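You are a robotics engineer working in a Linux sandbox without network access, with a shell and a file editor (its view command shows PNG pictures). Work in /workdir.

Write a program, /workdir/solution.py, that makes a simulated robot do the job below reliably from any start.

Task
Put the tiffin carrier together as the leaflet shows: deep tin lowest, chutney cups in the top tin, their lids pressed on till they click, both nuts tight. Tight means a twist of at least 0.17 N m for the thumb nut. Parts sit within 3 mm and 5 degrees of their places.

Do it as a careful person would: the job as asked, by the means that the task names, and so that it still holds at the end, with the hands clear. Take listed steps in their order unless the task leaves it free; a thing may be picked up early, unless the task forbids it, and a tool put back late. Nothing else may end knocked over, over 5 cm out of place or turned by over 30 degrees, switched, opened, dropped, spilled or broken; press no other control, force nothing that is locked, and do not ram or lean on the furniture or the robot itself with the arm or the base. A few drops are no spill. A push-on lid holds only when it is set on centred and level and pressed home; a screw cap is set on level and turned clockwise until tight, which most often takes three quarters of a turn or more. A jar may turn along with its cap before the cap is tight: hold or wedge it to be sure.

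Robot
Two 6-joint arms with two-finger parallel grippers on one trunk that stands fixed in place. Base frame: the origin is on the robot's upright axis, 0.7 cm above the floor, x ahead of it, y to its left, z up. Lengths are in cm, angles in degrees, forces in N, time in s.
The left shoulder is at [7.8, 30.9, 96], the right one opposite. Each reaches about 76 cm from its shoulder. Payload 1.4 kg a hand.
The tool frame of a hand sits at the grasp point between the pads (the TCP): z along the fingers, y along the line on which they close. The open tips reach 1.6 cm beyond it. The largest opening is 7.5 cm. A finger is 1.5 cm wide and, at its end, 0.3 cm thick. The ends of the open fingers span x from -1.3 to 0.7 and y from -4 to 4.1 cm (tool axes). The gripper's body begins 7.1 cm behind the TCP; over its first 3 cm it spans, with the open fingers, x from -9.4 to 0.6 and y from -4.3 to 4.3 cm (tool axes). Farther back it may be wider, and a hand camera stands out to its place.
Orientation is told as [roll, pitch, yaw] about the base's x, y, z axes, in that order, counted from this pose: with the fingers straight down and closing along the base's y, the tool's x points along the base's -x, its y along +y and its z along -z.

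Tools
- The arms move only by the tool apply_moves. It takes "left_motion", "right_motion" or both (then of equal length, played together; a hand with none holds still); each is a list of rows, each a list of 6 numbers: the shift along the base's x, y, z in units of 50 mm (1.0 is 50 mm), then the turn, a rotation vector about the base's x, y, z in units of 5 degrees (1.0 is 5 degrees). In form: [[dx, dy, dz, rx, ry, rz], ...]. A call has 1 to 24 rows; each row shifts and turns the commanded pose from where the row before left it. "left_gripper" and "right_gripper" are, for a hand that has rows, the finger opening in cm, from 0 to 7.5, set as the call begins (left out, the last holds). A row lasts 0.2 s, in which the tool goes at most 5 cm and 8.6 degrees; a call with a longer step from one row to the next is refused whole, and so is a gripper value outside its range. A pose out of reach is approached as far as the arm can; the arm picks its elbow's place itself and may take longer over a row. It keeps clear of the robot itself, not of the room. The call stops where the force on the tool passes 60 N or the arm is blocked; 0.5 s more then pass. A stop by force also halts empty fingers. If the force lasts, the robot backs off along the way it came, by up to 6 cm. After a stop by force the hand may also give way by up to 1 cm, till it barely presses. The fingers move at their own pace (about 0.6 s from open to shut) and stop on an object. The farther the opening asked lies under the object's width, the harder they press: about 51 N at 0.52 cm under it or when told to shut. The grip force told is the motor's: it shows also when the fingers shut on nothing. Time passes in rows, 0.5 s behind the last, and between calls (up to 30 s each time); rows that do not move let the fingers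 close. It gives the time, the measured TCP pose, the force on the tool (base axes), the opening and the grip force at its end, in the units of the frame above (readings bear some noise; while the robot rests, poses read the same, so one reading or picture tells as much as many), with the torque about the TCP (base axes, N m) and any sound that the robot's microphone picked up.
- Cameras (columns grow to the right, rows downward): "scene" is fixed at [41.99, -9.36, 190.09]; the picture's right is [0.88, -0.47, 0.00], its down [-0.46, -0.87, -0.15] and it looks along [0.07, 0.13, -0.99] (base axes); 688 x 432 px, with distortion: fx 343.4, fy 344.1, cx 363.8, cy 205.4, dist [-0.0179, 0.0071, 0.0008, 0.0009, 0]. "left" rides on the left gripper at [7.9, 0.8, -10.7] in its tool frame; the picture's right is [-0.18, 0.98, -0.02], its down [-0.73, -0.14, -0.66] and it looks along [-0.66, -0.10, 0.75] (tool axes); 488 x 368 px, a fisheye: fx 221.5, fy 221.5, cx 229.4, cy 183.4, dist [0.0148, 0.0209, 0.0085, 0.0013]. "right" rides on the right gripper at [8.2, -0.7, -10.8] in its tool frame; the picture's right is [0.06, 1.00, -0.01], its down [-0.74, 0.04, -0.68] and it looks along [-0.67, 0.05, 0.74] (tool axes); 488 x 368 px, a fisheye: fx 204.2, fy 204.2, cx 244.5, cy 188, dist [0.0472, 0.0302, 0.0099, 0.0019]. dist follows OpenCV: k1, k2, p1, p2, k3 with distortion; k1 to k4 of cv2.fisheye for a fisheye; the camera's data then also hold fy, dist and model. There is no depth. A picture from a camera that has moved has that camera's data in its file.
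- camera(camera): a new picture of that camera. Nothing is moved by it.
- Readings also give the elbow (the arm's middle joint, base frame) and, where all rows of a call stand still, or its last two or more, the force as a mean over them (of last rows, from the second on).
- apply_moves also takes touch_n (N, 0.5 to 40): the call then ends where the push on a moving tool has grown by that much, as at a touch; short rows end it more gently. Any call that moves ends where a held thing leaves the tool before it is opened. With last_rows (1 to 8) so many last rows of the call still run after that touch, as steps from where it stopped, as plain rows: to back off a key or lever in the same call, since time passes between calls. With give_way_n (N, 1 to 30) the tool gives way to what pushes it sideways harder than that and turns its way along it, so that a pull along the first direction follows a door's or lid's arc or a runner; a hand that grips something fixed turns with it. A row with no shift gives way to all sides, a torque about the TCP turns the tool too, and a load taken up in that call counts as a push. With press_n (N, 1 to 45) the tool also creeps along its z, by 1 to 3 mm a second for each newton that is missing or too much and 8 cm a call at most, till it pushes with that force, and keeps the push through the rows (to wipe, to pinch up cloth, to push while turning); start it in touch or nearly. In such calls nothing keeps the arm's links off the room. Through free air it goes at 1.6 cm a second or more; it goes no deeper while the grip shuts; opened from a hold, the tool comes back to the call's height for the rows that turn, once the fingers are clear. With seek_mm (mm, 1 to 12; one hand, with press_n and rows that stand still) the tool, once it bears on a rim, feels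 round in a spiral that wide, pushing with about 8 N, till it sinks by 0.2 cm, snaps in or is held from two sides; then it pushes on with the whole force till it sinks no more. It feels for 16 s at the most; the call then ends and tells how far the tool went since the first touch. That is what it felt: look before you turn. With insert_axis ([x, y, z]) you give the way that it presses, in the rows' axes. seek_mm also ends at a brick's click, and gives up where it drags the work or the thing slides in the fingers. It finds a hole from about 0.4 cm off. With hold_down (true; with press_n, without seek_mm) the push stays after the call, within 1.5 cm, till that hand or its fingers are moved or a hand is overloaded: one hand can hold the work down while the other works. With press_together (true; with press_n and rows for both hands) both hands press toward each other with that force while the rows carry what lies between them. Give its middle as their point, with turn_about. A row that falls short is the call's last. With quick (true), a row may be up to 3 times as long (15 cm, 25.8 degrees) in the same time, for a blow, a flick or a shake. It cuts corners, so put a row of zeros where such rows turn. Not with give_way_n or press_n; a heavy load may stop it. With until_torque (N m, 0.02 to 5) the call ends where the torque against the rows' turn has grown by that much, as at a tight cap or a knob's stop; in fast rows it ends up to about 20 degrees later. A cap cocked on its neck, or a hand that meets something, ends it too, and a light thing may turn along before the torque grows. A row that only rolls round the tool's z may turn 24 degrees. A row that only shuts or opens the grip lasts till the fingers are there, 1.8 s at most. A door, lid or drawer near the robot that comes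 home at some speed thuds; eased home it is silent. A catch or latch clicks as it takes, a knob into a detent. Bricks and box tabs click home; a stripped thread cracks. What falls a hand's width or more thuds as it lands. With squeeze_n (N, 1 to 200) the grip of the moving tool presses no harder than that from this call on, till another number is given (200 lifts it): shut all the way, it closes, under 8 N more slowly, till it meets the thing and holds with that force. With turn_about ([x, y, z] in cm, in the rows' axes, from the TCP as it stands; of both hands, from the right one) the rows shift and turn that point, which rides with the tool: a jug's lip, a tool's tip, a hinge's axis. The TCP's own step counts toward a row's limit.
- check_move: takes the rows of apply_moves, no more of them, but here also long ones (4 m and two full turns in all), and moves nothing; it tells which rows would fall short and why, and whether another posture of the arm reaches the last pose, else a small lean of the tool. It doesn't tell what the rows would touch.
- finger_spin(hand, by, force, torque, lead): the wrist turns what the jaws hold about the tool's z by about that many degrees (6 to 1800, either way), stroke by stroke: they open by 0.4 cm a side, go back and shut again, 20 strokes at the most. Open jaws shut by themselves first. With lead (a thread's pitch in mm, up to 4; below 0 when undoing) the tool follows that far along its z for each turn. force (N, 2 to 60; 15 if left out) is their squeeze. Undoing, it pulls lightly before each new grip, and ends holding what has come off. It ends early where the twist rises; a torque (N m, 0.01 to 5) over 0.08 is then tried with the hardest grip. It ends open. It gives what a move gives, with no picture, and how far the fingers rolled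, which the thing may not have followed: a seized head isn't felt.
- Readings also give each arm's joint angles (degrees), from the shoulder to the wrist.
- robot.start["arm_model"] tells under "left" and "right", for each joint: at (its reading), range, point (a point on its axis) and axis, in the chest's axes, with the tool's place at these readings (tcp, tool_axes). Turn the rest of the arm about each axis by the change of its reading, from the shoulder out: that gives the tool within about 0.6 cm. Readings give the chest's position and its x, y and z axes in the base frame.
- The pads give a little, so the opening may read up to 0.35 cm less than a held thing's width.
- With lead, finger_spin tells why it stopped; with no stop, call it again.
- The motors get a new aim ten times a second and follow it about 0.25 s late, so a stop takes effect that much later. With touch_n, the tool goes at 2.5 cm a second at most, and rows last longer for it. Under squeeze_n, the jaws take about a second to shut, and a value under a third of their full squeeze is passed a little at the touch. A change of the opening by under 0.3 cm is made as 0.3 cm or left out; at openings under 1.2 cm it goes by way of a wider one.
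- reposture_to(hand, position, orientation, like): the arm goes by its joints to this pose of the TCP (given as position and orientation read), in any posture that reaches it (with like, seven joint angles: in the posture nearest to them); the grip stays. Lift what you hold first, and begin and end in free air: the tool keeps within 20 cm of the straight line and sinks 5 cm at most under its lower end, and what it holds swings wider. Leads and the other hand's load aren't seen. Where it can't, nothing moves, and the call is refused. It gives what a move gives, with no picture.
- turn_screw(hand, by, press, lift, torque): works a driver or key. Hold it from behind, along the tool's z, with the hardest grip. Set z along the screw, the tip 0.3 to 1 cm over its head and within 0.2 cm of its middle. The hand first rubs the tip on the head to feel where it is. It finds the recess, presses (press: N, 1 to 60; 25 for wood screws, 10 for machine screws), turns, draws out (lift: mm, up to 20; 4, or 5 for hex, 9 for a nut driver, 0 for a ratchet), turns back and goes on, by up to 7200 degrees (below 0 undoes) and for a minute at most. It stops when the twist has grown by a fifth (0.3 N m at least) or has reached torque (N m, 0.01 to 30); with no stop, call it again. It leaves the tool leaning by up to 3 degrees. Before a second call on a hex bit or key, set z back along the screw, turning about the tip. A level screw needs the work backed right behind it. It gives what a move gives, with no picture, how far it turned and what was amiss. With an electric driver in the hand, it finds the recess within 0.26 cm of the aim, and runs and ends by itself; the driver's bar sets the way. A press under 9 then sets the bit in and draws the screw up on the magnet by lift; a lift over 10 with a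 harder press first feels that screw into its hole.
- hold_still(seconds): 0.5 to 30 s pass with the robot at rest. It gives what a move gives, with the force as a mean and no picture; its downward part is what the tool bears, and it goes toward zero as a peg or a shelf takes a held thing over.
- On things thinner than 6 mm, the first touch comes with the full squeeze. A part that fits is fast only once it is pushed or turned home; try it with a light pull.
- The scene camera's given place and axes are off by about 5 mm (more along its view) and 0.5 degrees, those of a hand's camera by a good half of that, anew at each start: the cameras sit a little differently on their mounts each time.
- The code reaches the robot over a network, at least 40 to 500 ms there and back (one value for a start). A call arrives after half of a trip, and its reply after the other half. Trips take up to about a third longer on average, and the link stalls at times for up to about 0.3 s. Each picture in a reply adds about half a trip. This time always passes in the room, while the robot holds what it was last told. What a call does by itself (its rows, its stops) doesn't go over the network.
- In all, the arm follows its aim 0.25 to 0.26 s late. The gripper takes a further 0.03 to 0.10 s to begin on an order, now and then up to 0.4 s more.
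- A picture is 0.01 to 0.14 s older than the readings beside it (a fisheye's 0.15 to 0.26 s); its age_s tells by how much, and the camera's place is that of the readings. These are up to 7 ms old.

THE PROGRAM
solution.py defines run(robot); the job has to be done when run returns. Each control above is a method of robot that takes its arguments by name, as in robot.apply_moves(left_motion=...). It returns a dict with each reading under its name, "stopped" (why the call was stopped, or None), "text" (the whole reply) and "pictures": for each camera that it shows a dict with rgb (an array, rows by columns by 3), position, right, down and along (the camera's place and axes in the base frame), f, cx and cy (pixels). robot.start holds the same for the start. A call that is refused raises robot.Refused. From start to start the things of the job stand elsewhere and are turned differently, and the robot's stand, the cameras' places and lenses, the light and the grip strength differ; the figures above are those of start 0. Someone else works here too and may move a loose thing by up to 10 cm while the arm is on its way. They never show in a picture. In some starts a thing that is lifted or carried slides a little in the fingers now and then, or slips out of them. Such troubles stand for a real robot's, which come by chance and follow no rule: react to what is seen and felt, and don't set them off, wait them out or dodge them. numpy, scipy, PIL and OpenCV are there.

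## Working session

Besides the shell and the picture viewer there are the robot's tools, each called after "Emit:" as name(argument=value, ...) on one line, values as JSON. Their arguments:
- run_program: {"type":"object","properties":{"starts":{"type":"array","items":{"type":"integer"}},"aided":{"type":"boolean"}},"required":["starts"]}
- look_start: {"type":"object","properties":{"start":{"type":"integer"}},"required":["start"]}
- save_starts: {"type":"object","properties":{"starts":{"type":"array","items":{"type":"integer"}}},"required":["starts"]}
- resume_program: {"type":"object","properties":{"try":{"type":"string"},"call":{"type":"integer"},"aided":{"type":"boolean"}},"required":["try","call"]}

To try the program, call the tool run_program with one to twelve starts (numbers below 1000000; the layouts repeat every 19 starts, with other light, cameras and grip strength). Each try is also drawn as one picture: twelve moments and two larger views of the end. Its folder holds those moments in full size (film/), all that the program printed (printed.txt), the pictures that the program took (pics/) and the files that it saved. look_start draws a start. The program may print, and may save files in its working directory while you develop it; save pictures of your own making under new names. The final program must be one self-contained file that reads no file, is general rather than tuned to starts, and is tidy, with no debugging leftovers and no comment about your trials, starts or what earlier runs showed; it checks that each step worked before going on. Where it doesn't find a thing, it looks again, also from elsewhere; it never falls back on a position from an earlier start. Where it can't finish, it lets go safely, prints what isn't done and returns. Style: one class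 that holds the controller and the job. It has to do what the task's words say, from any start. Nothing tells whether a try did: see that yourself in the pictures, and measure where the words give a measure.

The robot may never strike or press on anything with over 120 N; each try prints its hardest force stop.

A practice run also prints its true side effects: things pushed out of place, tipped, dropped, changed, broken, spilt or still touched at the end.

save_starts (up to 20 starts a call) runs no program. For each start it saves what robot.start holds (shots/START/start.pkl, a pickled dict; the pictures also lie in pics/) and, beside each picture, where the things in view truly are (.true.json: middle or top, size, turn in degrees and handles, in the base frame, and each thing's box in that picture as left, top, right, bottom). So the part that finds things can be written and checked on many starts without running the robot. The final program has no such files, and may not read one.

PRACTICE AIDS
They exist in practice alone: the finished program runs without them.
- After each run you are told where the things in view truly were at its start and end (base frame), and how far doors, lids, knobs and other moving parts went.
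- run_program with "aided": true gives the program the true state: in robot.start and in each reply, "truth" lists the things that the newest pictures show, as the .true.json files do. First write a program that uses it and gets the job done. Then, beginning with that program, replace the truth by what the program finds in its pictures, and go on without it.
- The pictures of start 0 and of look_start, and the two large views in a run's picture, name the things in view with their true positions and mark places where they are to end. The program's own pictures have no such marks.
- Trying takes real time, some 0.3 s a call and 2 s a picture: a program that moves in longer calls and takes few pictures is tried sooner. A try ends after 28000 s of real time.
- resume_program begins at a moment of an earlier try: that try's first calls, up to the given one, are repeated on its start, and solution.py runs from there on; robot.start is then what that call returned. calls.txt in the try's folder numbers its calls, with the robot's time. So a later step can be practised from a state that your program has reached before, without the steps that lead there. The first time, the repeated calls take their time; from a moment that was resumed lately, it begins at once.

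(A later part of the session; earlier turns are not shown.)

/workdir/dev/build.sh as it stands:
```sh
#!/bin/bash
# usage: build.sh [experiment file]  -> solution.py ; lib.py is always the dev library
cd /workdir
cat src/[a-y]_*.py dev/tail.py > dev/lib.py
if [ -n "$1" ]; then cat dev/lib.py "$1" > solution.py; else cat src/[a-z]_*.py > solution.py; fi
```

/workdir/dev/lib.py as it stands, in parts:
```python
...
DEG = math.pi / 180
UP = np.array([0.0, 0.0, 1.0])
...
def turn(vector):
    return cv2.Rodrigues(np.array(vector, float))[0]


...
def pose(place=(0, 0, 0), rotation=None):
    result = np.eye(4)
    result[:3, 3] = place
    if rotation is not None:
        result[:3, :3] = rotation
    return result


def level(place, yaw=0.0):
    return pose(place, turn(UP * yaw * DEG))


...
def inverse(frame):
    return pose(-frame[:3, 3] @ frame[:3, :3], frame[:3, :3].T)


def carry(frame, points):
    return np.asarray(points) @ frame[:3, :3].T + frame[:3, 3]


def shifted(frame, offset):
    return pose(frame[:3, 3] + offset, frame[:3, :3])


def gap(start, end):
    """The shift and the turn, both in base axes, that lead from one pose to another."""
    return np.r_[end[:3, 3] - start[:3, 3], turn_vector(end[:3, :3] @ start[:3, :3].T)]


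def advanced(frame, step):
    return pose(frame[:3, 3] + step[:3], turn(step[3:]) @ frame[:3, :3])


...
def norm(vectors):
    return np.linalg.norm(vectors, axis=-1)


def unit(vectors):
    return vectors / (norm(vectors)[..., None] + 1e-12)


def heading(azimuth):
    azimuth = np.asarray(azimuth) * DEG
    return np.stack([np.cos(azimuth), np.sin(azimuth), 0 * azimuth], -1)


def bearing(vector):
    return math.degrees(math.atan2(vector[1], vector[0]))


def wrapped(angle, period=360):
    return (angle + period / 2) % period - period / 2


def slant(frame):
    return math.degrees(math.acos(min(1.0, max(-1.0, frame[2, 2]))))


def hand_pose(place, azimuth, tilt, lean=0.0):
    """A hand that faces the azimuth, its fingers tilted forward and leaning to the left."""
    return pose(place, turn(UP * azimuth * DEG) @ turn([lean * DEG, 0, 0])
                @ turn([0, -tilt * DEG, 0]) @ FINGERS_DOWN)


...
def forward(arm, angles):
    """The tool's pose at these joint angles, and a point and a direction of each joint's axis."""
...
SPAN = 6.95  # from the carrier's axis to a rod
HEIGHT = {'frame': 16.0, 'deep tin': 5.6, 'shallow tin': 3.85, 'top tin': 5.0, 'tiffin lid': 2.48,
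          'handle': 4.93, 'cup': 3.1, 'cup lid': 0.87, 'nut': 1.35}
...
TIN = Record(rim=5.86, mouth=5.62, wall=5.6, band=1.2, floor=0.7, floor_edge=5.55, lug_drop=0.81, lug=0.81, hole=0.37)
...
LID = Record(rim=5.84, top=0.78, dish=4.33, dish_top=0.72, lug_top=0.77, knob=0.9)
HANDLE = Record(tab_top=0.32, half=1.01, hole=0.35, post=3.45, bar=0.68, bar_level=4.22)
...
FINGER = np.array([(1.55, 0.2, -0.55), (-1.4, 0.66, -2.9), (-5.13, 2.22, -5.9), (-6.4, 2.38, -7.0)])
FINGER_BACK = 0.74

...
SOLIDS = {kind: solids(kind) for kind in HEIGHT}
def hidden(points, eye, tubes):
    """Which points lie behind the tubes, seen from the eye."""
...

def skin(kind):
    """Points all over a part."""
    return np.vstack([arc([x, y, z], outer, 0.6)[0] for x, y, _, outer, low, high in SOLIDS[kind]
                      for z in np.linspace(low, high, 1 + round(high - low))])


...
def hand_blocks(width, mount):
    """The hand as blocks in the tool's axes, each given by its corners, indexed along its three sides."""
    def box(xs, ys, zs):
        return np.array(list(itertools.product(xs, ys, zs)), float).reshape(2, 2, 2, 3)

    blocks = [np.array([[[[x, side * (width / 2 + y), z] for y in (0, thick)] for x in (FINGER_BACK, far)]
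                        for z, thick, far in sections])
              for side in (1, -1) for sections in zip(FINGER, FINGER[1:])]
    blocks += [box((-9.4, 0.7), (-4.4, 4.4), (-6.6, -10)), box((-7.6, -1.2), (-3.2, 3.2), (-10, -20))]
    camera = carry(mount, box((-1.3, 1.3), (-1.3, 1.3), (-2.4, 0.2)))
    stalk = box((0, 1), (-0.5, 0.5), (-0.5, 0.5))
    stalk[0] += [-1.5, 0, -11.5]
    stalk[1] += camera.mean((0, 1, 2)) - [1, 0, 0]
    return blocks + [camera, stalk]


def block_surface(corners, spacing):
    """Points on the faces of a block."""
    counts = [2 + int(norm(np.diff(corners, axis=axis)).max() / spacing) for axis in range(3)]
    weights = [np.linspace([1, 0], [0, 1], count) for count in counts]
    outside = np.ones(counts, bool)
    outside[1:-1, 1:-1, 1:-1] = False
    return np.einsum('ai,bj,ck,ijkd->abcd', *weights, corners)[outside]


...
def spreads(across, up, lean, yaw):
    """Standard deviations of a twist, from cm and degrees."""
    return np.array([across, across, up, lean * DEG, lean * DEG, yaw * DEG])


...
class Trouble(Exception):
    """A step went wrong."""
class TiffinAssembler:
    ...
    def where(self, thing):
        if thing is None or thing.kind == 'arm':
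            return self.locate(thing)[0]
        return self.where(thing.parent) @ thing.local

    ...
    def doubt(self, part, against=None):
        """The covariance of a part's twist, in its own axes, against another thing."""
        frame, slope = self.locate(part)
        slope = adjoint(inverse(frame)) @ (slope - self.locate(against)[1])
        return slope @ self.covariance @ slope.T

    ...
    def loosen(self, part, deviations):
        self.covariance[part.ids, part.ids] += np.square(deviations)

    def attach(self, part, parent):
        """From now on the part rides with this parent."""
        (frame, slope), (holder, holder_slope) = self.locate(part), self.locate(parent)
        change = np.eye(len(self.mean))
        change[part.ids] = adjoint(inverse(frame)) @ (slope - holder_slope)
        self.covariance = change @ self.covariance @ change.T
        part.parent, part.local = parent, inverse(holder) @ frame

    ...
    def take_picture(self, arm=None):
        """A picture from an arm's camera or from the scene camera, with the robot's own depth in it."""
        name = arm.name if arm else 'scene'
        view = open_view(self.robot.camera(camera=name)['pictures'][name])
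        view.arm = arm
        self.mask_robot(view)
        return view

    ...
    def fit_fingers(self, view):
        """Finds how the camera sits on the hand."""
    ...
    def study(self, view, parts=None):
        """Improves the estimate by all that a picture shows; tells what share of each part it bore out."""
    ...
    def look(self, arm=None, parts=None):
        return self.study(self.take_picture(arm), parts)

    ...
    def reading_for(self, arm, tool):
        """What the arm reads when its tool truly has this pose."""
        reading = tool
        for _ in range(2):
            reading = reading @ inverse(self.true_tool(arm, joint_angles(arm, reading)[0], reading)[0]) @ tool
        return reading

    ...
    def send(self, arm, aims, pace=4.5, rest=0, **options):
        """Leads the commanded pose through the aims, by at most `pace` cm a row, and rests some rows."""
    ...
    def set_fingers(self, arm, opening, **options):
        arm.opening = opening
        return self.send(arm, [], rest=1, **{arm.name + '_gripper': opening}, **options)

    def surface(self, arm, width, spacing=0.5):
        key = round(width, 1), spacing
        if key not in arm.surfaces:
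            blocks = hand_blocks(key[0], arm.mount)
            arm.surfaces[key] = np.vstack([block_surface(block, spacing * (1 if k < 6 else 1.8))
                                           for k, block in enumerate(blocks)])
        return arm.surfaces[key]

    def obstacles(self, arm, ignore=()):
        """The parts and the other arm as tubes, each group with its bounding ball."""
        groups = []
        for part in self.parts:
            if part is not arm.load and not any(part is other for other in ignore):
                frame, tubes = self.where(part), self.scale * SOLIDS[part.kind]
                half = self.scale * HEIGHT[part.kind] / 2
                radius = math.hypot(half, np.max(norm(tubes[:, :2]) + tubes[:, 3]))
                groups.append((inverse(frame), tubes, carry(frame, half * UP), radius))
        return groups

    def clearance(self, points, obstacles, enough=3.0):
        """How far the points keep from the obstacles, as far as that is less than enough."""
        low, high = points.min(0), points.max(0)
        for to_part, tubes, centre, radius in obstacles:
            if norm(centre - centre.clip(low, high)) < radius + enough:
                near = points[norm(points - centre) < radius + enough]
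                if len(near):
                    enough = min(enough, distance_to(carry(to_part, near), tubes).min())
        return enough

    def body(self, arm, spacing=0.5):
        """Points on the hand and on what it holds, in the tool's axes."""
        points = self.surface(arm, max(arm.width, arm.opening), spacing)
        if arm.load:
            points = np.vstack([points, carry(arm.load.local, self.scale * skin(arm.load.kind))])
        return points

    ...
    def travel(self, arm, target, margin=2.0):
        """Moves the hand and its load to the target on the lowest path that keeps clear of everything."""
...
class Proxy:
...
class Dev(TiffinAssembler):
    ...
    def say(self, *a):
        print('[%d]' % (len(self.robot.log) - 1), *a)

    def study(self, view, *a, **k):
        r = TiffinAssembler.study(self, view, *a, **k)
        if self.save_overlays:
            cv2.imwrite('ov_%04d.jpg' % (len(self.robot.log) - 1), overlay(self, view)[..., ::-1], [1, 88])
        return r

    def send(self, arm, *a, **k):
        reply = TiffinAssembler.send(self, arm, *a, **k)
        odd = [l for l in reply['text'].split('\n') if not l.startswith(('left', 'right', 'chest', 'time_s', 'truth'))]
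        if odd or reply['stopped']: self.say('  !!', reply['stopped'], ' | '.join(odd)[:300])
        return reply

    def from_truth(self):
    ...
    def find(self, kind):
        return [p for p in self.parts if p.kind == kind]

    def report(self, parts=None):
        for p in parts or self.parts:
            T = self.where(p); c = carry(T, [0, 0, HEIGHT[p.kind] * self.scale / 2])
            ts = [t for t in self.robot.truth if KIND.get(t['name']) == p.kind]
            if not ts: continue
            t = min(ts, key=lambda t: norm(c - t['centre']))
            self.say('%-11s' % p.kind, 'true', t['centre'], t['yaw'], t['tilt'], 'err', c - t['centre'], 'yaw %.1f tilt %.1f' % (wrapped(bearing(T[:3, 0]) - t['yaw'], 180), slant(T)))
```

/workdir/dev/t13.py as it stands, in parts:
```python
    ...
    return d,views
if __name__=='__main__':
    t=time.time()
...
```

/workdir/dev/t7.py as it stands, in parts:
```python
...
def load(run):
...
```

```bash
cd /workdir/src && python3 - <<'E'
s=open('b_shapes.py').read()
s=s.replace("""    stalk[0] += [-1.5, 0, -11.5]
""","""    stalk[0] += [-1.5, 0, -12.2]
""")
s=s.replace('''def block_surface(''','''def hand_tubes(width, mount):
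    """The hand and its wrist, more roughly, as tubes along the tool's z."""
    tubes = [(x, side * (width / 2 + y), 0, radius, low, high) for side in (1, -1) for x, y, radius, low, high in (
        (-0.3, 0.1, 0.9, -1, 1.6), (-1.2, 0.3, 1.7, -3.5, -1), (-2.5, 0.6, 3.0, -6.6, -3.5))]
    x, y, z = mount[:3, 3]
    return np.array(tubes + [(-4.4, 0, 0, 6.0, -10, -6.6), (-4.4, 0, 0, 4.0, -14, -10), (-4.4, 0, 0, 6.5, -28, -14),
                             (x + 0.7, y, 0, 1.8, z - 2.5, z + 1), (x / 2, y, 0, x / 2, z - 2, z - 0.5)])


def block_surface(''')
open('b_shapes.py','w').write(s)
s=open('e_motion.py').read()
a=s.index("    def obstacles("); b=s.index("    def clearance(")
s=s[:a]+'''    def obstacles(self, arm, ignore=()):
        """The parts and the other arm, each as tubes in its own axes with a ball around them."""
        other = self.other(arm)
        things = [(self.where(part), self.scale * SOLIDS[part.kind]) for part in self.parts
                  if part is not arm.load and not any(part is ignored for ignored in ignore)]
        things.append((self.where(other), hand_tubes(other.width, other.mount)))
        elbow, wrist = forward(other, other.angles)[1][2:4]
        along = unit(wrist - elbow)
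        forearm = pose(elbow, turn(unit(np.cross(UP, along)) * math.acos(along[2])))
        things.append((forearm, np.array([(0, 0, 0, 5.0, -4, other.lower)])))
        return [obstacle(frame, tubes) for frame, tubes in things]

'''+s[b:]
s+='''    def settle(self, arm, target, within=0.08, upright=0.2, tries=8):
        """Works the tool onto a pose against the joints' friction; tells whether it got there."""
        wanted = self.reading_for(arm, target)
        for _ in range(tries):
            off = gap(arm.reading, wanted)
            if norm(off[:2]) < within and abs(off[2]) < upright and norm(off[3:]) < (0.2 + 5 * within) * DEG:
                return True
            self.send(arm, [advanced(arm.aim, 0.45 * off)])
        return False

    def shift(self, arm, target, pace=1.0, **options):
        """Moves straight to a pose nearby, keeping the command's present lead on the tool."""
        return self.send(arm, [advanced(arm.aim, gap(arm.reading, self.reading_for(arm, target)))], pace, **options)

    def glide(self, arm, target, pace=1.0, **options):
        """Moves straight to a pose nearby."""
        return self.send(arm, [self.reading_for(arm, target)], pace, **options)

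    def park(self, arm):
        self.travel(arm, hand_pose([22, -50 * arm.mirror, 100], -40 * arm.mirror, 0))

    def watch(self, arm, spots, avoid=()):
        """Brings a free hand's camera close to the spots, clear of the other hand at the poses to avoid."""
        other, middle = self.other(arm), np.mean(spots, 0)
        obstacles = self.obstacles(arm) + [obstacle(tool, hand_tubes(3, other.mount)) for tool in avoid]
        points, own = self.body(arm, 1.2), hand_tubes(arm.width, arm.mount)[:-2]
        radial, options = bearing(middle - arm.foot), []
        for around, aside, tilt, dip, distance in itertools.product(
                (-45, -20, 0, 20, 45), (-35, 0, 35), (0, 15, 30, 45), (25, 40, 55), (16, 19, 22, 26, 30, 35)):
            tool = hand_pose([0, 0, 0], radial + around + aside, tilt)
            eye = middle + distance * (math.sin(dip * DEG) * UP - math.cos(dip * DEG) * heading(radial + around))
            tool = shifted(tool, eye - carry(tool, arm.mount[:3, 3]))
            sights = unit(carry(inverse(tool @ arm.mount), spots))
            if sights[:, 2].min() > 0.5 and sights[:, 1].min() > -0.6:
                options.append((distance + 0.05 * abs(around) + 0.03 * abs(aside) + 0.1 * abs(dip - 40), eye, tool))
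        best = None
        for cost, eye, tool in sorted(options, key=lambda option: option[0]):
            if best and cost > best[0]:
                break
            if self.spare(arm, tool) > 5 and self.clearance(carry(tool, points), obstacles) >= 3:
                unseen = hidden(carry(inverse(tool), spots), arm.mount[:3, 3], own)
                for to_tool, tubes, _, _ in obstacles[-len(avoid):] if avoid else ():
                    unseen |= hidden(carry(to_tool, spots), carry(to_tool, eye), tubes)
                cost += 25 * unseen.mean()
                if best is None or cost < best[0]:
                    best = cost, tool
        if best is None:
            raise Trouble(f'the {arm.name} hand finds no place to look from')
        self.travel(arm, best[1])

'''
open('e_motion.py','w').write(s)
s=open('b_shapes.py').read()
s=s.replace('''def skin(kind):''','''def obstacle(frame, tubes):
    """Tubes at a pose, with a ball around them."""
    low, high = tubes[:, 4].min(), tubes[:, 5].max()
    radius = math.hypot((high - low) / 2, np.max(norm(tubes[:, :2]) + tubes[:, 3]))
    return inverse(frame), tubes, carry(frame, (low + high) / 2 * UP), radius


def skin(kind):''')
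open('b_shapes.py','w').write(s)
E
cat > f_grasp.py <<'E'
    # ------------------------------------------------------------ grasping

    def grasps(self, kind):
        """The ways to hold a part: the tool's pose in the part's axes, and the opening to come with."""
        scale, top = self.scale, self.scale * HEIGHT[kind]

        def grasp(tip, azimuth, tilt, opening, lean=0.0, cost=0.0):
            tool = hand_pose(tip, azimuth, tilt, lean) @ pose(-FINGERTIP)
            return Record(tool=tool, opening=opening, cost=cost + (tilt / 40) ** 2 + (lean / 30) ** 2)

        tilts = (0, 10, 18, 25, 31, 37, 43, 49, 55)
        if kind.endswith('tin'):
            return [grasp(5.72 * scale * heading(around) + (top - 1.7) * UP - (0.5 - tilt / 70) * heading(around + side),
                          around + side, tilt, 2.0)
                    for around in range(0, 360, 10) if abs(wrapped(around, 180)) > 25
                    for side in (90, -90) for tilt in tilts]
        if kind == 'handle':
            return [grasp([0, 0, (HANDLE.bar_level - 1.2) * scale] + 1.2 * math.tan(lean * DEG) * heading(azimuth + 90),
                          azimuth, tilt, 4.0, lean)
                    for azimuth in (0, 180) for tilt in (-15,) + tilts[:-1] for lean in range(-40, 41, 10)]
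        depth, opening = {'tiffin lid': (1.3, 4.0), 'cup': (1.0, 5.6), 'cup lid': (0.72, 6.0), 'nut': (1.0, 4.2)}[kind]
        return [grasp((top - depth) * UP, azimuth, tilt, opening) for azimuth in range(0, 360, 15) for tilt in tilts]

    def ease(self, arm, tool, opening, obstacles, rise):
        """What it costs to bring the hand to a pose from `rise` above it; infinite if it cannot be done."""
        spare = min(self.spare(arm, tool), self.spare(arm, shifted(tool, rise * UP)))
        if spare < 3:
            return math.inf
        room = self.clearance(carry(tool, self.surface(arm, opening)), obstacles, 1.5)
        return math.inf if room < 0.3 else 4 / spare + 0.8 / room

    def choose_grasp(self, part, goals, rise):
        """The best arm, grasp and goal to take a part straight to one of the goals, or None."""
        place, best = self.where(part), None
        for arm in self.arms:
            obstacles = self.obstacles(arm, [part])[:-2]
            known = {}

            def ease(tool, opening, rise):
                key = (rise, *np.round(tool[:3].ravel(), 2))
                if key not in known:
                    known[key] = self.ease(arm, tool, opening, obstacles, rise)
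                return known[key]

            for grasp in sorted(self.grasps(part.kind), key=lambda grasp: grasp.cost):
                if best and grasp.cost + 1.1 > best.cost:
                    break
                if self.spare(arm, place @ grasp.tool) < 3:
                    continue
                for goal in goals:
                    cost = grasp.cost + ease(goal @ grasp.tool, grasp.opening - 0.7, rise)
                    if cost < math.inf:
                        cost += ease(place @ grasp.tool, grasp.opening, 5)
                    if cost < (best.cost if best else math.inf):
                        best = Record(arm=arm, grasp=grasp, goal=goal, cost=cost)
        return best

E
sed -i 's/^FINGER_BACK = 0.74/FINGER_BACK = 0.74\nFINGERTIP = np.array([0.3, 0, 1.55])/' b_shapes.py
cat > ../dev/x6.py <<'E'


def run(robot):
    r = Proxy(robot); d = Dev(r)
    try:
        d.from_truth(); L, R = d.arms
        for a in d.arms: v = d.take_picture(a); d.fit_fingers(v); d.study(v)
        d.look()
        for a in d.arms:
            d.watch(a, [carry(d.where(d.frame), [x, 0, z]) for x in (7, -7) for z in (0, 16)]); d.look(a); d.park(a)
        z = .9
        for kind in ('deep tin', 'shallow tin', 'top tin', 'tiffin lid'):
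            part = d.find(kind)[0]; s = d.scale
            locs = [level([0, 0, z * s], y) for y in (0, 180)]
            t = time.time()
            plan = d.choose_grasp(part, [d.where(d.frame) @ l for l in locs], 17.5 - z)
            d.say(kind, 'plan', time.time() - t, plan and (plan.arm.name, plan.cost, plan.grasp.tool[:3, 3], slant(plan.grasp.tool)))
            a = plan.arm; o = d.other(a); g = plan.grasp
            loc = inverse(d.where(d.frame)) @ plan.goal
            d.park(o)
            d.set_fingers(a, g.opening)
            d.travel(a, shifted(d.where(part) @ g.tool, 6 * UP)); d.look(a)
            d.glide(a, shifted(d.where(part) @ g.tool, 2.5 * UP)); d.look(a)
            d.settle(a, shifted(d.where(part) @ g.tool, 2.5 * UP), .15, .5)
            d.shift(a, d.where(part) @ g.tool); d.settle(a, d.where(part) @ g.tool, .1, .15)
            d.set_fingers(a, 0); d.say('width', a.width, a.grip)
            d.attach(part, a); a.load = part; d.loosen(part, spreads(.2, .15, 2, 3)); before = part.local
            d.glide(a, shifted(d.where(a), 3 * UP), rest=1); d.look(a)
            e = gap(before, part.local); d.say('in hand moved', e[:3], e[3:] / DEG, a.width); d.report([part])
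            lug = (HEIGHT[kind] - TIN.lug_drop if kind != 'tiffin lid' else LID.lug_top) * s
            at = lambda h: d.where(d.frame) @ pose([0, 0, 16 * d.scale + h - lug - loc[2, 3]]) @ loc @ inverse(part.local)
            d.travel(a, at(lug + 1.5))
            d.watch(o, [carry(d.where(d.frame), [x * s, 0, 16 * s]) for x in (SPAN, -SPAN)], [at(.5), at(-8)])
            d.look(a); d.look(o)
            d.settle(a, at(lug + 1.5), .15, .5)
            d.shift(a, at(.9)); d.look(a); d.look(o)
            ok = d.settle(a, at(.7), .06, .3)
            d.look(a); d.look(o)
            rel = lambda: np.r_[[carry(inverse(d.where(d.frame)) @ d.where(part), [x * s, 0, lug]) for x in (SPAN, -SPAN)]].ravel()
            d.say('settled', ok, rel(), 'sd', np.sqrt(np.diag(d.doubt(part, d.frame))) * [1, 1, 1, 57, 57, 57]); d.report([part, d.frame])
            d.settle(a, at(.7), .06, .3)
            for h in (.2, -.3, -.8, -1.3)[:3 if kind == 'tiffin lid' else 4]:
                d.send(a, [shifted(a.aim, -.5 * UP)], .25); d.say(h, rel(), 'lag', gap(a.aim, a.reading)[:3], a.force)
            d.loosen(part, spreads(.1, .2, 2, 1)); d.loosen(d.frame, spreads(.1, .01, .2, .5))
            d.look(o); d.look(a); d.say('after', rel()); d.report([part, d.frame])
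            if max(rel()[[2, 5]]) > 16 * s - .3: raise Trouble('not threaded')
            goal = d.where(d.frame) @ loc @ inverse(part.local)
            d.glide(a, shifted(goal, .8 * UP), .7)
            for k in range(4):
                d.send(a, [shifted(a.aim, -.5 * UP)], .25); d.say('z', (inverse(d.where(d.frame)) @ d.where(part))[:3, 3], 'lag', gap(a.aim, a.reading)[:3], a.force)
            d.glide(a, d.where(a))
            d.set_fingers(a, g.opening - .5); a.load = None; d.attach(part, d.frame)
            d.loosen(part, spreads(.15, .4, 2, 1)); d.loosen(d.frame, spreads(.2, .01, .1, 1))
            d.glide(a, shifted(d.where(a), 4 * UP), rest=1); d.look(o); d.look(a); d.report([part, d.frame])
            d.say('seated at', part.local[:3, 3] / d.scale, slant(part.local))
            z = part.local[2, 3] / d.scale + HEIGHT[kind] - .6
    except Exception:
        traceback.print_exc()
    pickle.dump(r.log, open('log.pkl', 'wb'))
E
../dev/build.sh dev/x6.py; cd ../dev; cat > t17.py <<'E'
from lib import *
import glob,json
class Fake:
    def __init__(s,k):
        s.start=pickle.load(open(f'/workdir/shots/{k}/start.pkl','rb')); s.truth=json.load(open(glob.glob(f'/workdir/shots/{k}/pics/*scene*.true.json')[0]))['things']; s.log=[0]
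if __name__=='__main__':
  for k in range(19):
    d=Dev(Fake(k)); d.from_truth(); out=[]; t=time.time()
    for kind,z in (('deep tin',.9),('shallow tin',5.9),('top tin',9.2),('tiffin lid',13.6),('handle',14.3)):
        if not d.find(kind): continue
        part=d.find(kind)[0]
        p=d.choose_grasp(part,[d.where(d.frame)@level([0,0,z],y) for y in (0,180)],17.5-z)
        out.append(p and (p.arm.name[0],round(p.cost,1),int(180-slant(p.grasp.tool))))
        part.local=d.where(d.frame)@level([0,0,z])
    print(k,out,round(time.time()-t,1))
E
python3 t17.py | sed 's/np.float64//g'
```

```text
0 [('l', (2.8), 49), ('l', (2.7), 43), ('l', 2.9, 49), ('l', 2.9, 49), None] 2.1
1 [('r', 2.3, 37), ('l', (3.3), 54), ('l', 3.3, 54), None, ('r', (2.5), 19)] 2.3
2 [('l', (1.9), 30), ('r', (1.8), 25), ('l', 2.0, 30), ('l', 1.9, 30), ('r', (1.9), 20)] 1.7
3 [('l', (1.7), 25), ('l', (1.7), 25), ('l', 1.7, 25), ('l', (1.9), 25), ('r', (4.2), 30)] 1.6
4 [('l', (2.0), 30), ('l', (1.9), 30), ('l', (1.9), 30), ('l', 2.3, 37), ('r', (2.0), 20)] 1.6
5 [('l', (2.0), 30), ('r', (1.8), 25), ('l', 2.0, 30), ('l', 2.2, 37), ('r', (2.0), 10)] 1.8
6 [('l', (1.9), 30), ('l', (1.8), 25), ('l', 1.9, 30), ('l', 2.7, 43), ('r', (4.5), 51)] 1.6
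7 [('r', 2.0, 30), ('l', (3.2), 49), ('l', (3.1), 49), ('l', (2.9), 49), ('r', (2.2), 26)] 2.2
8 [('l', 2.3, 37), ('l', (2.2), 37), ('l', 2.3, 37), ('l', 2.6, 43), ('r', (2.5), 32)] 1.9
9 [('r', 3.0, 49), ('l', (3.1), 49), ('l', 3.0, 49), ('l', 3.5, 54), None] 2.4
10 [('l', (2.2), 37), ('l', (2.2), 37), ('l', 2.2, 37), ('l', 2.2, 37), ('r', (3.3), 36)] 1.9
11 [('l', 2.3, 37), ('l', (3.0), 49), ('l', 2.6, 43), ('l', (2.3), 37), ('r', (2.7), 38)] 2.0
12 [('l', (2.4), 37), ('l', (2.3), 37), ('l', 2.5, 37), ('l', 2.6, 43), None] 1.8
13 [('l', (1.8), 25), ('l', (1.7), 18), ('l', (1.9), 25), ('l', 2.2, 37), ('r', (2.4), 32)] 1.6
14 [('r', (2.0), 30), ('l', (2.1), 30), ('l', 2.2, 37), ('l', 2.2, 37), ('r', (2.4), 22)] 2.0
15 [('r', (2.1), 37), ('l', (2.2), 37), ('l', 2.3, 37), ('l', 2.9, 49), ('r', (1.9), 14)] 2.0
16 [('l', (1.7), 25), ('l', (1.5), 18), ('l', (1.6), 18), ('l', (2.2), 37), ('l', (5.1), 41)] 1.9
17 [('l', (2.6), 43), ('l', (2.6), 43), ('l', 2.5, 43), ('l', 2.5, 43), ('r', (5.1), 33)] 2.2
18 [('l', (1.8), 25), ('l', (1.5), 18), ('l', (1.7), 25), ('l', 1.9, 30), ('r', (3.1), 43)] 1.7
```

Emit:
run_program(starts=[2,0,5], aided=true)

```text
start 2: the program ran to its end; ended at 123 s after 104 calls; force stops 0; side effects: tf flat is still touched; picture: runs/008_start2/film.png
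truly, at the start (base frame, cm): tiffin frame middle [48.5, -3.9, 82.1], turned -106.0 degrees; deep tiffin tin middle [45.0, 34.0, 77.4], turned 138.0 degrees; shallow tiffin tin middle [43.4, 12.7, 76.5], turned -38.0 degrees; top tiffin tin middle [61.0, 12.0, 77.1], turned -52.0 degrees; tiffin lid middle [60.6, 28.0, 75.8], turned -50.0 degrees; tiffin handle middle [57.4, -28.3, 77.1], turned 81.0 degrees; chutney cup middle [34.1, -33.3, 76.1], turned 169.0 degrees; chutney cup middle [37.8, -17.8, 76.1], turned 15.0 degrees; chutney cup middle [35.6, -4.2, 75.4], turned -35.0 degrees; cup lid middle [49.9, -21.7, 75.0], turned -66.0 degrees; cup lid middle [47.3, -27.6, 75.0], turned 152.0 degrees; cup lid middle [42.9, -39.7, 74.7], turned 69.0 degrees; thumb nut middle [32.0, -44.0, 74.4], turned 172.0 degrees; thumb nut middle [33.3, -25.1, 74.5], turned -139.0 degrees; cup board middle [47.7, -27.9, 74.1], turned -97.0 degrees; tin board middle [54.4, 20.6, 74.1], turned -97.0 degrees
truly, at the end (base frame, cm): tiffin frame middle [50.0, -3.5, 82.1], turned -116.0 degrees; deep tiffin tin middle [48.5, -3.8, 78.0], turned 64.0 degrees; shallow tiffin tin middle [49.3, -3.8, 89.3], turned -106.0 degrees; top tiffin tin middle [61.0, 12.0, 77.1], turned -52.0 degrees; tiffin lid middle [60.6, 28.0, 75.8], turned -50.0 degrees; tiffin handle middle [57.4, -28.3, 77.1], turned 81.0 degrees; chutney cup middle [34.1, -33.3, 76.1], turned 169.0 degrees; chutney cup middle [37.8, -17.8, 76.1], turned 15.0 degrees; chutney cup middle [35.6, -4.2, 75.4], turned -35.0 degrees; cup lid middle [49.9, -21.7, 75.0], turned -66.0 degrees; cup lid middle [47.3, -27.6, 75.0], turned 152.0 degrees; cup lid middle [42.9, -39.7, 74.7], turned 69.0 degrees; thumb nut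 middle [32.0, -44.0, 74.4], turned 172.0 degrees; thumb nut middle [33.3, -25.1, 74.5], turned -139.0 degrees; cup board middle [47.7, -27.9, 74.1], turned -97.0 degrees; tin board middle [54.4, 20.6, 74.1], turned -97.0 degrees
[50] 0.2 [-7.03  0.28 17.35  7.5   0.26 17.51] lag [ 0.11  1.17 -0.98] [-2.5  3.8 -1.5]
[51] -0.3 [-6.94  0.46 17.03  7.59  0.39 17.25] lag [ 0.23  1.05 -0.81] [ 3.5  0.5 -0.9]
[52] -0.8 [-6.93  0.46 16.64  7.6   0.39 16.89] lag [ 0.23  1.04 -0.69] [ 1.5 -0.6 -0.2]
[53] -1.3 [-6.95  0.37 16.11  7.58  0.29 16.35] lag [ 0.14  1.09 -0.71] [1.6 0.1 0.2]
[55] after [-6.93  0.4  16.09  7.6   0.33 16.33]
[55] deep tin    true [48.9, -5.4, 88.3] 66.0 22 err [-0.18  1.02 -0.37] yaw 8.0 tilt 1.4
[55] frame       true [51.0, -4.8, 83.0] -120.0 12 err [-2.59  0.9  -0.84] yaw 14.3 tilt 0.2
[57] z [-1.44 -0.56  2.16] lag [-0.04  1.19  0.99] [-0.6  3.1  4.9]
[58] z [-1.4  -0.57  2.16] lag [-0.06  1.17  1.49] [-2.   3.3  7.9]
[59] z [-1.41 -0.55  2.14] lag [-0.05  1.16  1.96] [-2.7  4.6  8.9]
[60] z [-1.38 -0.55  2.08] lag [-0.05  1.13  2.4 ] [-3.   3.7 11.9]
[65] deep tin    true [48.5, -3.8, 78.0] 64.0 6 err [0.07 1.7  0.95] yaw 12.5 tilt 2.3
[65] frame       true [50.0, -3.5, 82.1] -116.0 0 err [-1.38  0.11  0.09] yaw 11.2 tilt 0.3
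[65] seated at [-1.29 -0.42  2.1 ] 2.3970943978274653
[65] shallow tin plan 0.694871187210083 ('left', np.float64(1.8542305602994769), array([ 2.53, -5.43,  3.85]), 155.0)
[76] width 0.24 58.7
[78] in hand moved [ 0.02 -0.18 -0.03] [-0.62  0.36  0.31] 0.24
[78] shallow tin true [43.0, 12.7, 78.8] -38.0 2 err [ 0.06 -0.05  0.08] yaw 0.5 tilt 2.1
[97] settled True [ 7.29 -0.07 17.56 -7.23 -0.04 17.55] sd [0.04 0.06 0.06 0.2  0.17 0.22]
[97] shallow tin true [48.7, -3.3, 90.0] -105.0 1 err [-0.01  0.16  0.19] yaw -0.2 tilt 0.6
[97] frame       true [50.0, -3.5, 82.1] -116.0 0 err [-1.29  0.32  0.07] yaw 11.0 tilt 0.5
[99] 0.2 [ 7.27 -0.01 17.03 -7.24 -0.04 16.97] lag [-0.38  0.09 -0.65] [ 2.2 -2.2 -0.4]
[100] -0.3 [ 7.38  0.33 17.02 -7.13  0.31 16.88] lag [-0.09 -0.1  -0.28] [ 3.9 -3.8 -0.3]
[101] -0.8 [ 7.45  0.39 16.92 -7.06  0.37 16.71] lag [-0.05 -0.19  0.04] [ 0.7 -1.2  1.1]
[102] -1.3 [ 7.44  0.53 16.81 -7.07  0.5  16.55] lag [ 0.08 -0.22  0.36] [-4.   2.3  1.1]
[104] after [ 7.67  0.4  17.12 -6.83  0.56 16.6 ]
[104] shallow tin true [49.3, -3.8, 89.3] -106.0 4 err [-0.1   0.15  0.19] yaw 0.2 tilt 3.8
[104] frame       true [50.0, -3.5, 82.1] -116.0 0 err [-1.25  0.38  0.05] yaw 10.9 tilt 0.6
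Traceback (most recent call last):
  File "solution.py", line 1113, in run
    if max(rel()[[2, 5]]) > 16 * s - .3: raise Trouble('not threaded')
                                         ^^^^^^^^^^^^^^^^^^^^^^^^^^^^^
<run_path>.Trouble: not threaded

start 0: the program ran to its end; ended at 112 s after 90 calls; force stops 0; side effects: tf flat is still touched; picture: runs/008_start0/film.png
truly, at the start (base frame, cm): tiffin frame middle [59.6, -3.3, 81.5], turned -103.0 degrees; deep tiffin tin middle [52.1, 32.5, 76.9], turned -72.0 degrees; shallow tiffin tin middle [53.7, 17.7, 76.1], turned -2.0 degrees; top tiffin tin middle [69.4, 14.0, 76.7], turned -49.0 degrees; tiffin lid middle [71.3, 32.0, 75.4], turned 124.0 degrees; tiffin handle middle [66.0, -29.2, 76.6], turned 89.0 degrees; chutney cup middle [48.9, -29.3, 75.7], turned 32.0 degrees; chutney cup middle [41.0, -32.8, 74.9], turned 67.0 degrees; chutney cup middle [48.3, -3.1, 74.9], turned -180.0 degrees; cup lid middle [50.8, -18.9, 74.6], turned 63.0 degrees; cup lid middle [55.4, -27.7, 74.6], turned -107.0 degrees; cup lid middle [50.3, -35.1, 74.6], turned 90.0 degrees; thumb nut middle [42.4, -10.8, 74.0], turned -60.0 degrees; thumb nut middle [54.2, -43.8, 74.0], turned -149.0 degrees; cup board middle [57.9, -26.2, 73.7], turned -94.0 degrees
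truly, at the end (base frame, cm): tiffin frame middle [59.9, -3.4, 81.5], turned -103.0 degrees; deep tiffin tin middle [59.5, -3.3, 77.7], turned -98.0 degrees; shallow tiffin tin middle [59.9, -3.2, 88.6], turned -97.0 degrees; top tiffin tin middle [69.4, 14.0, 76.7], turned -49.0 degrees; tiffin lid middle [71.3, 32.0, 75.4], turned 124.0 degrees; tiffin handle middle [66.0, -29.2, 76.6], turned 89.0 degrees; chutney cup middle [48.9, -29.3, 75.7], turned 32.0 degrees; chutney cup middle [41.0, -32.8, 74.9], turned 67.0 degrees; chutney cup middle [48.3, -3.1, 74.9], turned -180.0 degrees; cup lid middle [50.8, -18.9, 74.6], turned 63.0 degrees; cup lid middle [55.4, -27.7, 74.6], turned -107.0 degrees; cup lid middle [50.3, -35.1, 74.6], turned 90.0 degrees; thumb nut middle [42.4, -10.8, 74.0], turned -60.0 degrees; thumb nut middle [54.2, -43.8, 74.0], turned -149.0 degrees; cup board middle [57.9, -26.2, 73.7], turned -94.0 degrees; tin board middle [61.9, 22.7, 73.7], turned -94.0 degrees
.08] yaw 0.1 tilt 0.1
[42] 0.2 [ 7.06 -0.04 16.4  -6.94 -0.04 16.39] lag [-0.5   0.29 -0.58] [-0.6 -0.6 -0.6]
[43] -0.3 [ 7.09  0.   16.27 -6.9   0.04 16.21] lag [-0.46  0.26 -0.24] [ 0.   0.1 -0.1]
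[44] -0.8 [ 7.23 -0.06 15.79 -6.76  0.02 15.73] lag [-0.54  0.14 -0.2 ] [ 4.5 -2.8 -0.5]
[45] -1.3 [ 7.14 -0.11 15.07 -6.86 -0.04 15.02] lag [-0.58  0.24 -0.41] [ 0.4  0.2 -0.7]
[47] after [ 7.12 -0.11 15.06 -6.87 -0.03 14.96]
[47] deep tin    true [59.1, -3.1, 86.5] -98.0 1 err [ 0.4  -0.22  0.02] yaw -5.2 tilt 0.4
[47] frame       true [59.6, -3.3, 81.5] -103.0 0 err [0.   0.1  0.08] yaw 0.1 tilt 0.1
[49] z [-0.02 -0.34  1.26] lag [-0.25  0.08  0.12] [-1.6  1.1  1.4]
[50] z [ 0.08 -0.18  1.28] lag [-0.15 -0.03  0.61] [-3.9  1.8  1.4]
[51] z [ 0.07 -0.17  1.25] lag [-0.14 -0.03  1.08] [-4.4  2.3  4.1]
[52] z [0.29 0.29 1.18] lag [ 0.18 -0.29  1.45] [-3.5  2.6  2.9]
[57] deep tin    true [59.4, -3.3, 77.7] -98.0 3 err [0.   0.14 0.13] yaw -1.2 tilt 2.6
[57] frame       true [59.8, -3.3, 81.5] -103.0 0 err [-0.03  0.09  0.08] yaw -0.1 tilt 0.1
[57] seated at [ 0.   -0.22  1.49] 2.7303140494632356
[57] shallow tin plan 0.7551395893096924 ('left', np.float64(2.831116454307243), array([ 3.12, -4.92,  3.43]), 131.0)
[67] width 0.29 51.8
[69] in hand moved [-0.01 -0.03 -0.02] [ 0.02 -0.01  0.  ] 0.29
[69] shallow tin true [53.0, 17.5, 78.3] 4.0 1 err [0.31 0.38 0.14] yaw -6.3 tilt 0.8
[83] settled True [ 7.1  -0.   17.03 -6.92  0.08 16.99] sd [0.21 0.21 0.16 2.   2.   3.  ]
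[83] shallow tin true [59.4, -2.9, 89.3] -97.0 1 err [ 0.41 -0.45  0.1 ] yaw -6.2 tilt 0.3
[83] frame       true [59.8, -3.3, 81.5] -103.0 0 err [-0.03  0.05  0.09] yaw 0.1 tilt 0.2
[85] 0.2 [ 7.03 -0.1  16.32 -6.99 -0.07 16.38] lag [-0.46  0.32 -0.5 ] [0.  0.4 0.3]
[86] -0.3 [ 7.14  0.07 16.27 -6.88  0.11 16.26] lag [-0.32  0.18 -0.14] [-1.   0.1 -0.5]
[87] -0.8 [ 7.23  0.31 16.29 -6.8   0.36 16.21] lag [-0.1   0.05  0.28] [1.2 0.1 1.4]
[88] -1.3 [ 7.28  0.48 16.3  -6.75  0.52 16.14] lag [ 0.05 -0.04  0.71] [ 0.2 -0.2  1.3]
[90] after [ 7.33  0.43 16.34 -6.69  0.69 16.11]
[90] shallow tin true [59.9, -3.2, 88.6] -97.0 2 err [ 0.37 -0.5  -0.  ] yaw -6.1 tilt 1.9
[90] frame       true [59.9, -3.4, 81.5] -103.0 1 err [-0.16  0.18  0.08] yaw 0.9 tilt 0.2
Traceback (most recent call last):
  File "solution.py", line 1113, in run
    if max(rel()[[2, 5]]) > 16 * s - .3: raise Trouble('not threaded')
                                         ^^^^^^^^^^^^^^^^^^^^^^^^^^^^^
<run_path>.Trouble: not threaded

start 5: the program ran to its end; ended at 242 s after 171 calls; force stops 0; side effects: tf lid is still touched; picture: runs/008_start5/film.png
truly, at the start (base frame, cm): tiffin frame middle [50.9, -5.3, 80.8], turned -85.0 degrees; deep tiffin tin middle [45.5, 28.9, 76.6], turned 175.0 degrees; shallow tiffin tin middle [42.5, 15.6, 75.8], turned 143.0 degrees; top tiffin tin middle [60.2, 13.9, 76.3], turned -49.0 degrees; tiffin lid middle [62.5, 29.1, 75.1], turned 5.0 degrees; tiffin handle middle [57.9, -26.9, 76.3], turned -77.0 degrees; chutney cup middle [32.2, -32.8, 74.6], turned -106.0 degrees; chutney cup middle [57.4, -38.1, 75.4], turned 67.0 degrees; chutney cup middle [52.3, -32.0, 75.4], turned -172.0 degrees; cup lid middle [38.7, -2.9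, 73.5], turned 145.0 degrees; cup lid middle [44.5, -26.3, 74.3], turned -177.0 degrees; cup lid middle [46.0, -19.3, 74.3], turned -164.0 degrees; thumb nut middle [37.1, -26.9, 74.6], turned 99.0 degrees; thumb nut middle [38.4, -44.2, 73.8], turned -164.0 degrees; tin board middle [53.1, 22.1, 73.5], turned -94.0 degrees; cup board middle [49.1, -26.8, 73.5], turned -94.0 degrees
truly, at the end (base frame, cm): tiffin frame middle [50.8, -5.6, 80.8], turned -84.0 degrees; deep tiffin tin middle [50.8, -5.6, 76.7], turned 96.0 degrees; shallow tiffin tin middle [50.8, -5.5, 80.9], turned 96.0 degrees; top tiffin tin middle [50.7, -5.6, 84.8], turned -84.0 degrees; tiffin lid middle [51.1, -5.8, 89.3], turned -84.0 degrees; tiffin handle middle [57.9, -26.9, 76.3], turned -77.0 degrees; chutney cup middle [32.2, -32.8, 74.6], turned -106.0 degrees; chutney cup middle [57.4, -38.1, 75.4], turned 67.0 degrees; chutney cup middle [52.3, -32.0, 75.4], turned -172.0 degrees; cup lid middle [38.7, -2.9, 73.5], turned 145.0 degrees; cup lid middle [44.5, -26.3, 74.3], turned -177.0 degrees; cup lid middle [46.0, -19.3, 74.3], turned -164.0 degrees; thumb nut middle [37.1, -26.9, 74.6], turned 99.0 degrees; thumb nut middle [38.4, -44.2, 73.8], turned -164.0 degrees; cup board middle [49.1, -26.8, 73.5], turned -94.0 degrees; tin board middle [53.1, 22.1, 73.5], turned -94.0 degrees
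84.0 0 err [0.19 0.1  0.07] yaw -0.0 tilt 0.2
[122] frame       true [50.8, -5.6, 80.8] -84.0 0 err [0.03 0.1  0.04] yaw 0.5 tilt 0.4
[125] 0.2 [ 6.64  0.02 15.31 -6.73  0.05 15.34] lag [-0.22  0.16 -0.63] [-4.1  3.6 -2.3]
[126] -0.3 [ 6.59  0.02 14.93 -6.78  0.04 14.97] lag [-0.24  0.2  -0.51] [-1.1 -1.3  0.2]
[127] -0.8 [ 6.63  0.02 14.48 -6.74  0.04 14.49] lag [-0.25  0.15 -0.47] [ 2.5 -1.8 -0.3]
[128] -1.3 [ 6.7  -0.08 13.96 -6.67 -0.04 13.97] lag [-0.34  0.07 -0.49] [ 1.2 -0.1  0.1]
[130] after [ 6.64 -0.08 13.98 -6.72  0.06 13.98]
[130] top tin     true [50.7, -5.5, 85.4] -84.0 0 err [0.17 0.03 0.1 ] yaw 0.1 tilt 0.2
[130] frame       true [50.8, -5.6, 80.8] -84.0 0 err [0.04 0.08 0.04] yaw 0.8 tilt 0.4
[132] z [-0.08 -0.03  9.67] lag [-0.04  0.09  0.26] [ 0.1  0.  -0.4]
[133] z [ 0.05 -0.01  9.26] lag [-0.02 -0.02  0.35] [-7.4  5.8 -0.7]
[134] z [-0.03  0.18  9.23] lag [0.15 0.07 0.81] [-5.8  4.2  1.5]
[135] z [0.07 0.13 9.25] lag [ 0.11 -0.03  1.32] [ 1.1 -1.3  5.1]
[140] top tin     true [50.7, -5.6, 84.8] -84.0 0 err [0.25 0.11 0.1 ] yaw 0.4 tilt 0.2
[140] frame       true [50.8, -5.6, 80.8] -84.0 0 err [0.04 0.09 0.04] yaw 0.6 tilt 0.3
[140] seated at [-0.    0.1   9.72] 0.1655782454445667
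[140] tiffin lid plan 0.19613265991210938 ('left', 2.1959647246346554, array([-0.6 , -0.35,  2.5 ]), 143.0)
[153] width 1.95 51.8
[155] in hand moved [0. 0. 0.] [0. 0. 0.] 1.95
[155] tiffin lid  true [62.1, 29.1, 77.3] 5.0 1 err [ 0.15 -0.07  0.  ] yaw -0.2 tilt 1.2
[166] settled True [ 6.72 -0.09 16.34 -6.65  0.01 16.34] sd [0.03 0.03 0.04 0.15 0.11 0.17]
[166] tiffin lid  true [50.8, -5.6, 89.9] -84.0 0 err [0.09 0.03 0.04] yaw 0.2 tilt 0.6
[166] frame       true [50.8, -5.6, 80.8] -84.0 0 err [0.06 0.06 0.04] yaw 0.6 tilt 0.4
[167] 0.2 [ 6.73 -0.06 15.99 -6.64  0.05 15.97] lag [-0.06  0.16 -0.66] [ 2.7 -1.2  0.1]
[168] -0.3 [ 6.78  0.06 15.75 -6.59  0.16 15.68] lag [ 0.05  0.13 -0.43] [ 1.5 -1.1 -0.3]
[169] -0.8 [ 6.97  0.28 15.91 -6.4   0.36 15.65] lag [ 0.25 -0.01  0.15] [ 2.5 -2.3  2.9]
[171] after [ 7.02  0.12 15.91 -6.35  0.36 15.67]
[171] tiffin lid  true [51.1, -5.8, 89.3] -84.0 2 err [0.16 0.01 0.09] yaw 0.2 tilt 1.3
[171] frame       true [50.8, -5.6, 80.8] -84.0 0 err [0.12 0.08 0.04] yaw 1.2 tilt 0.5
Traceback (most recent call last):
  File "solution.py", line 1113, in run
    if max(rel()[[2, 5]]) > 16 * s - .3: raise Trouble('not threaded')
                                         ^^^^^^^^^^^^^^^^^^^^^^^^^^^^^
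<run_path>.Trouble: not threaded
```

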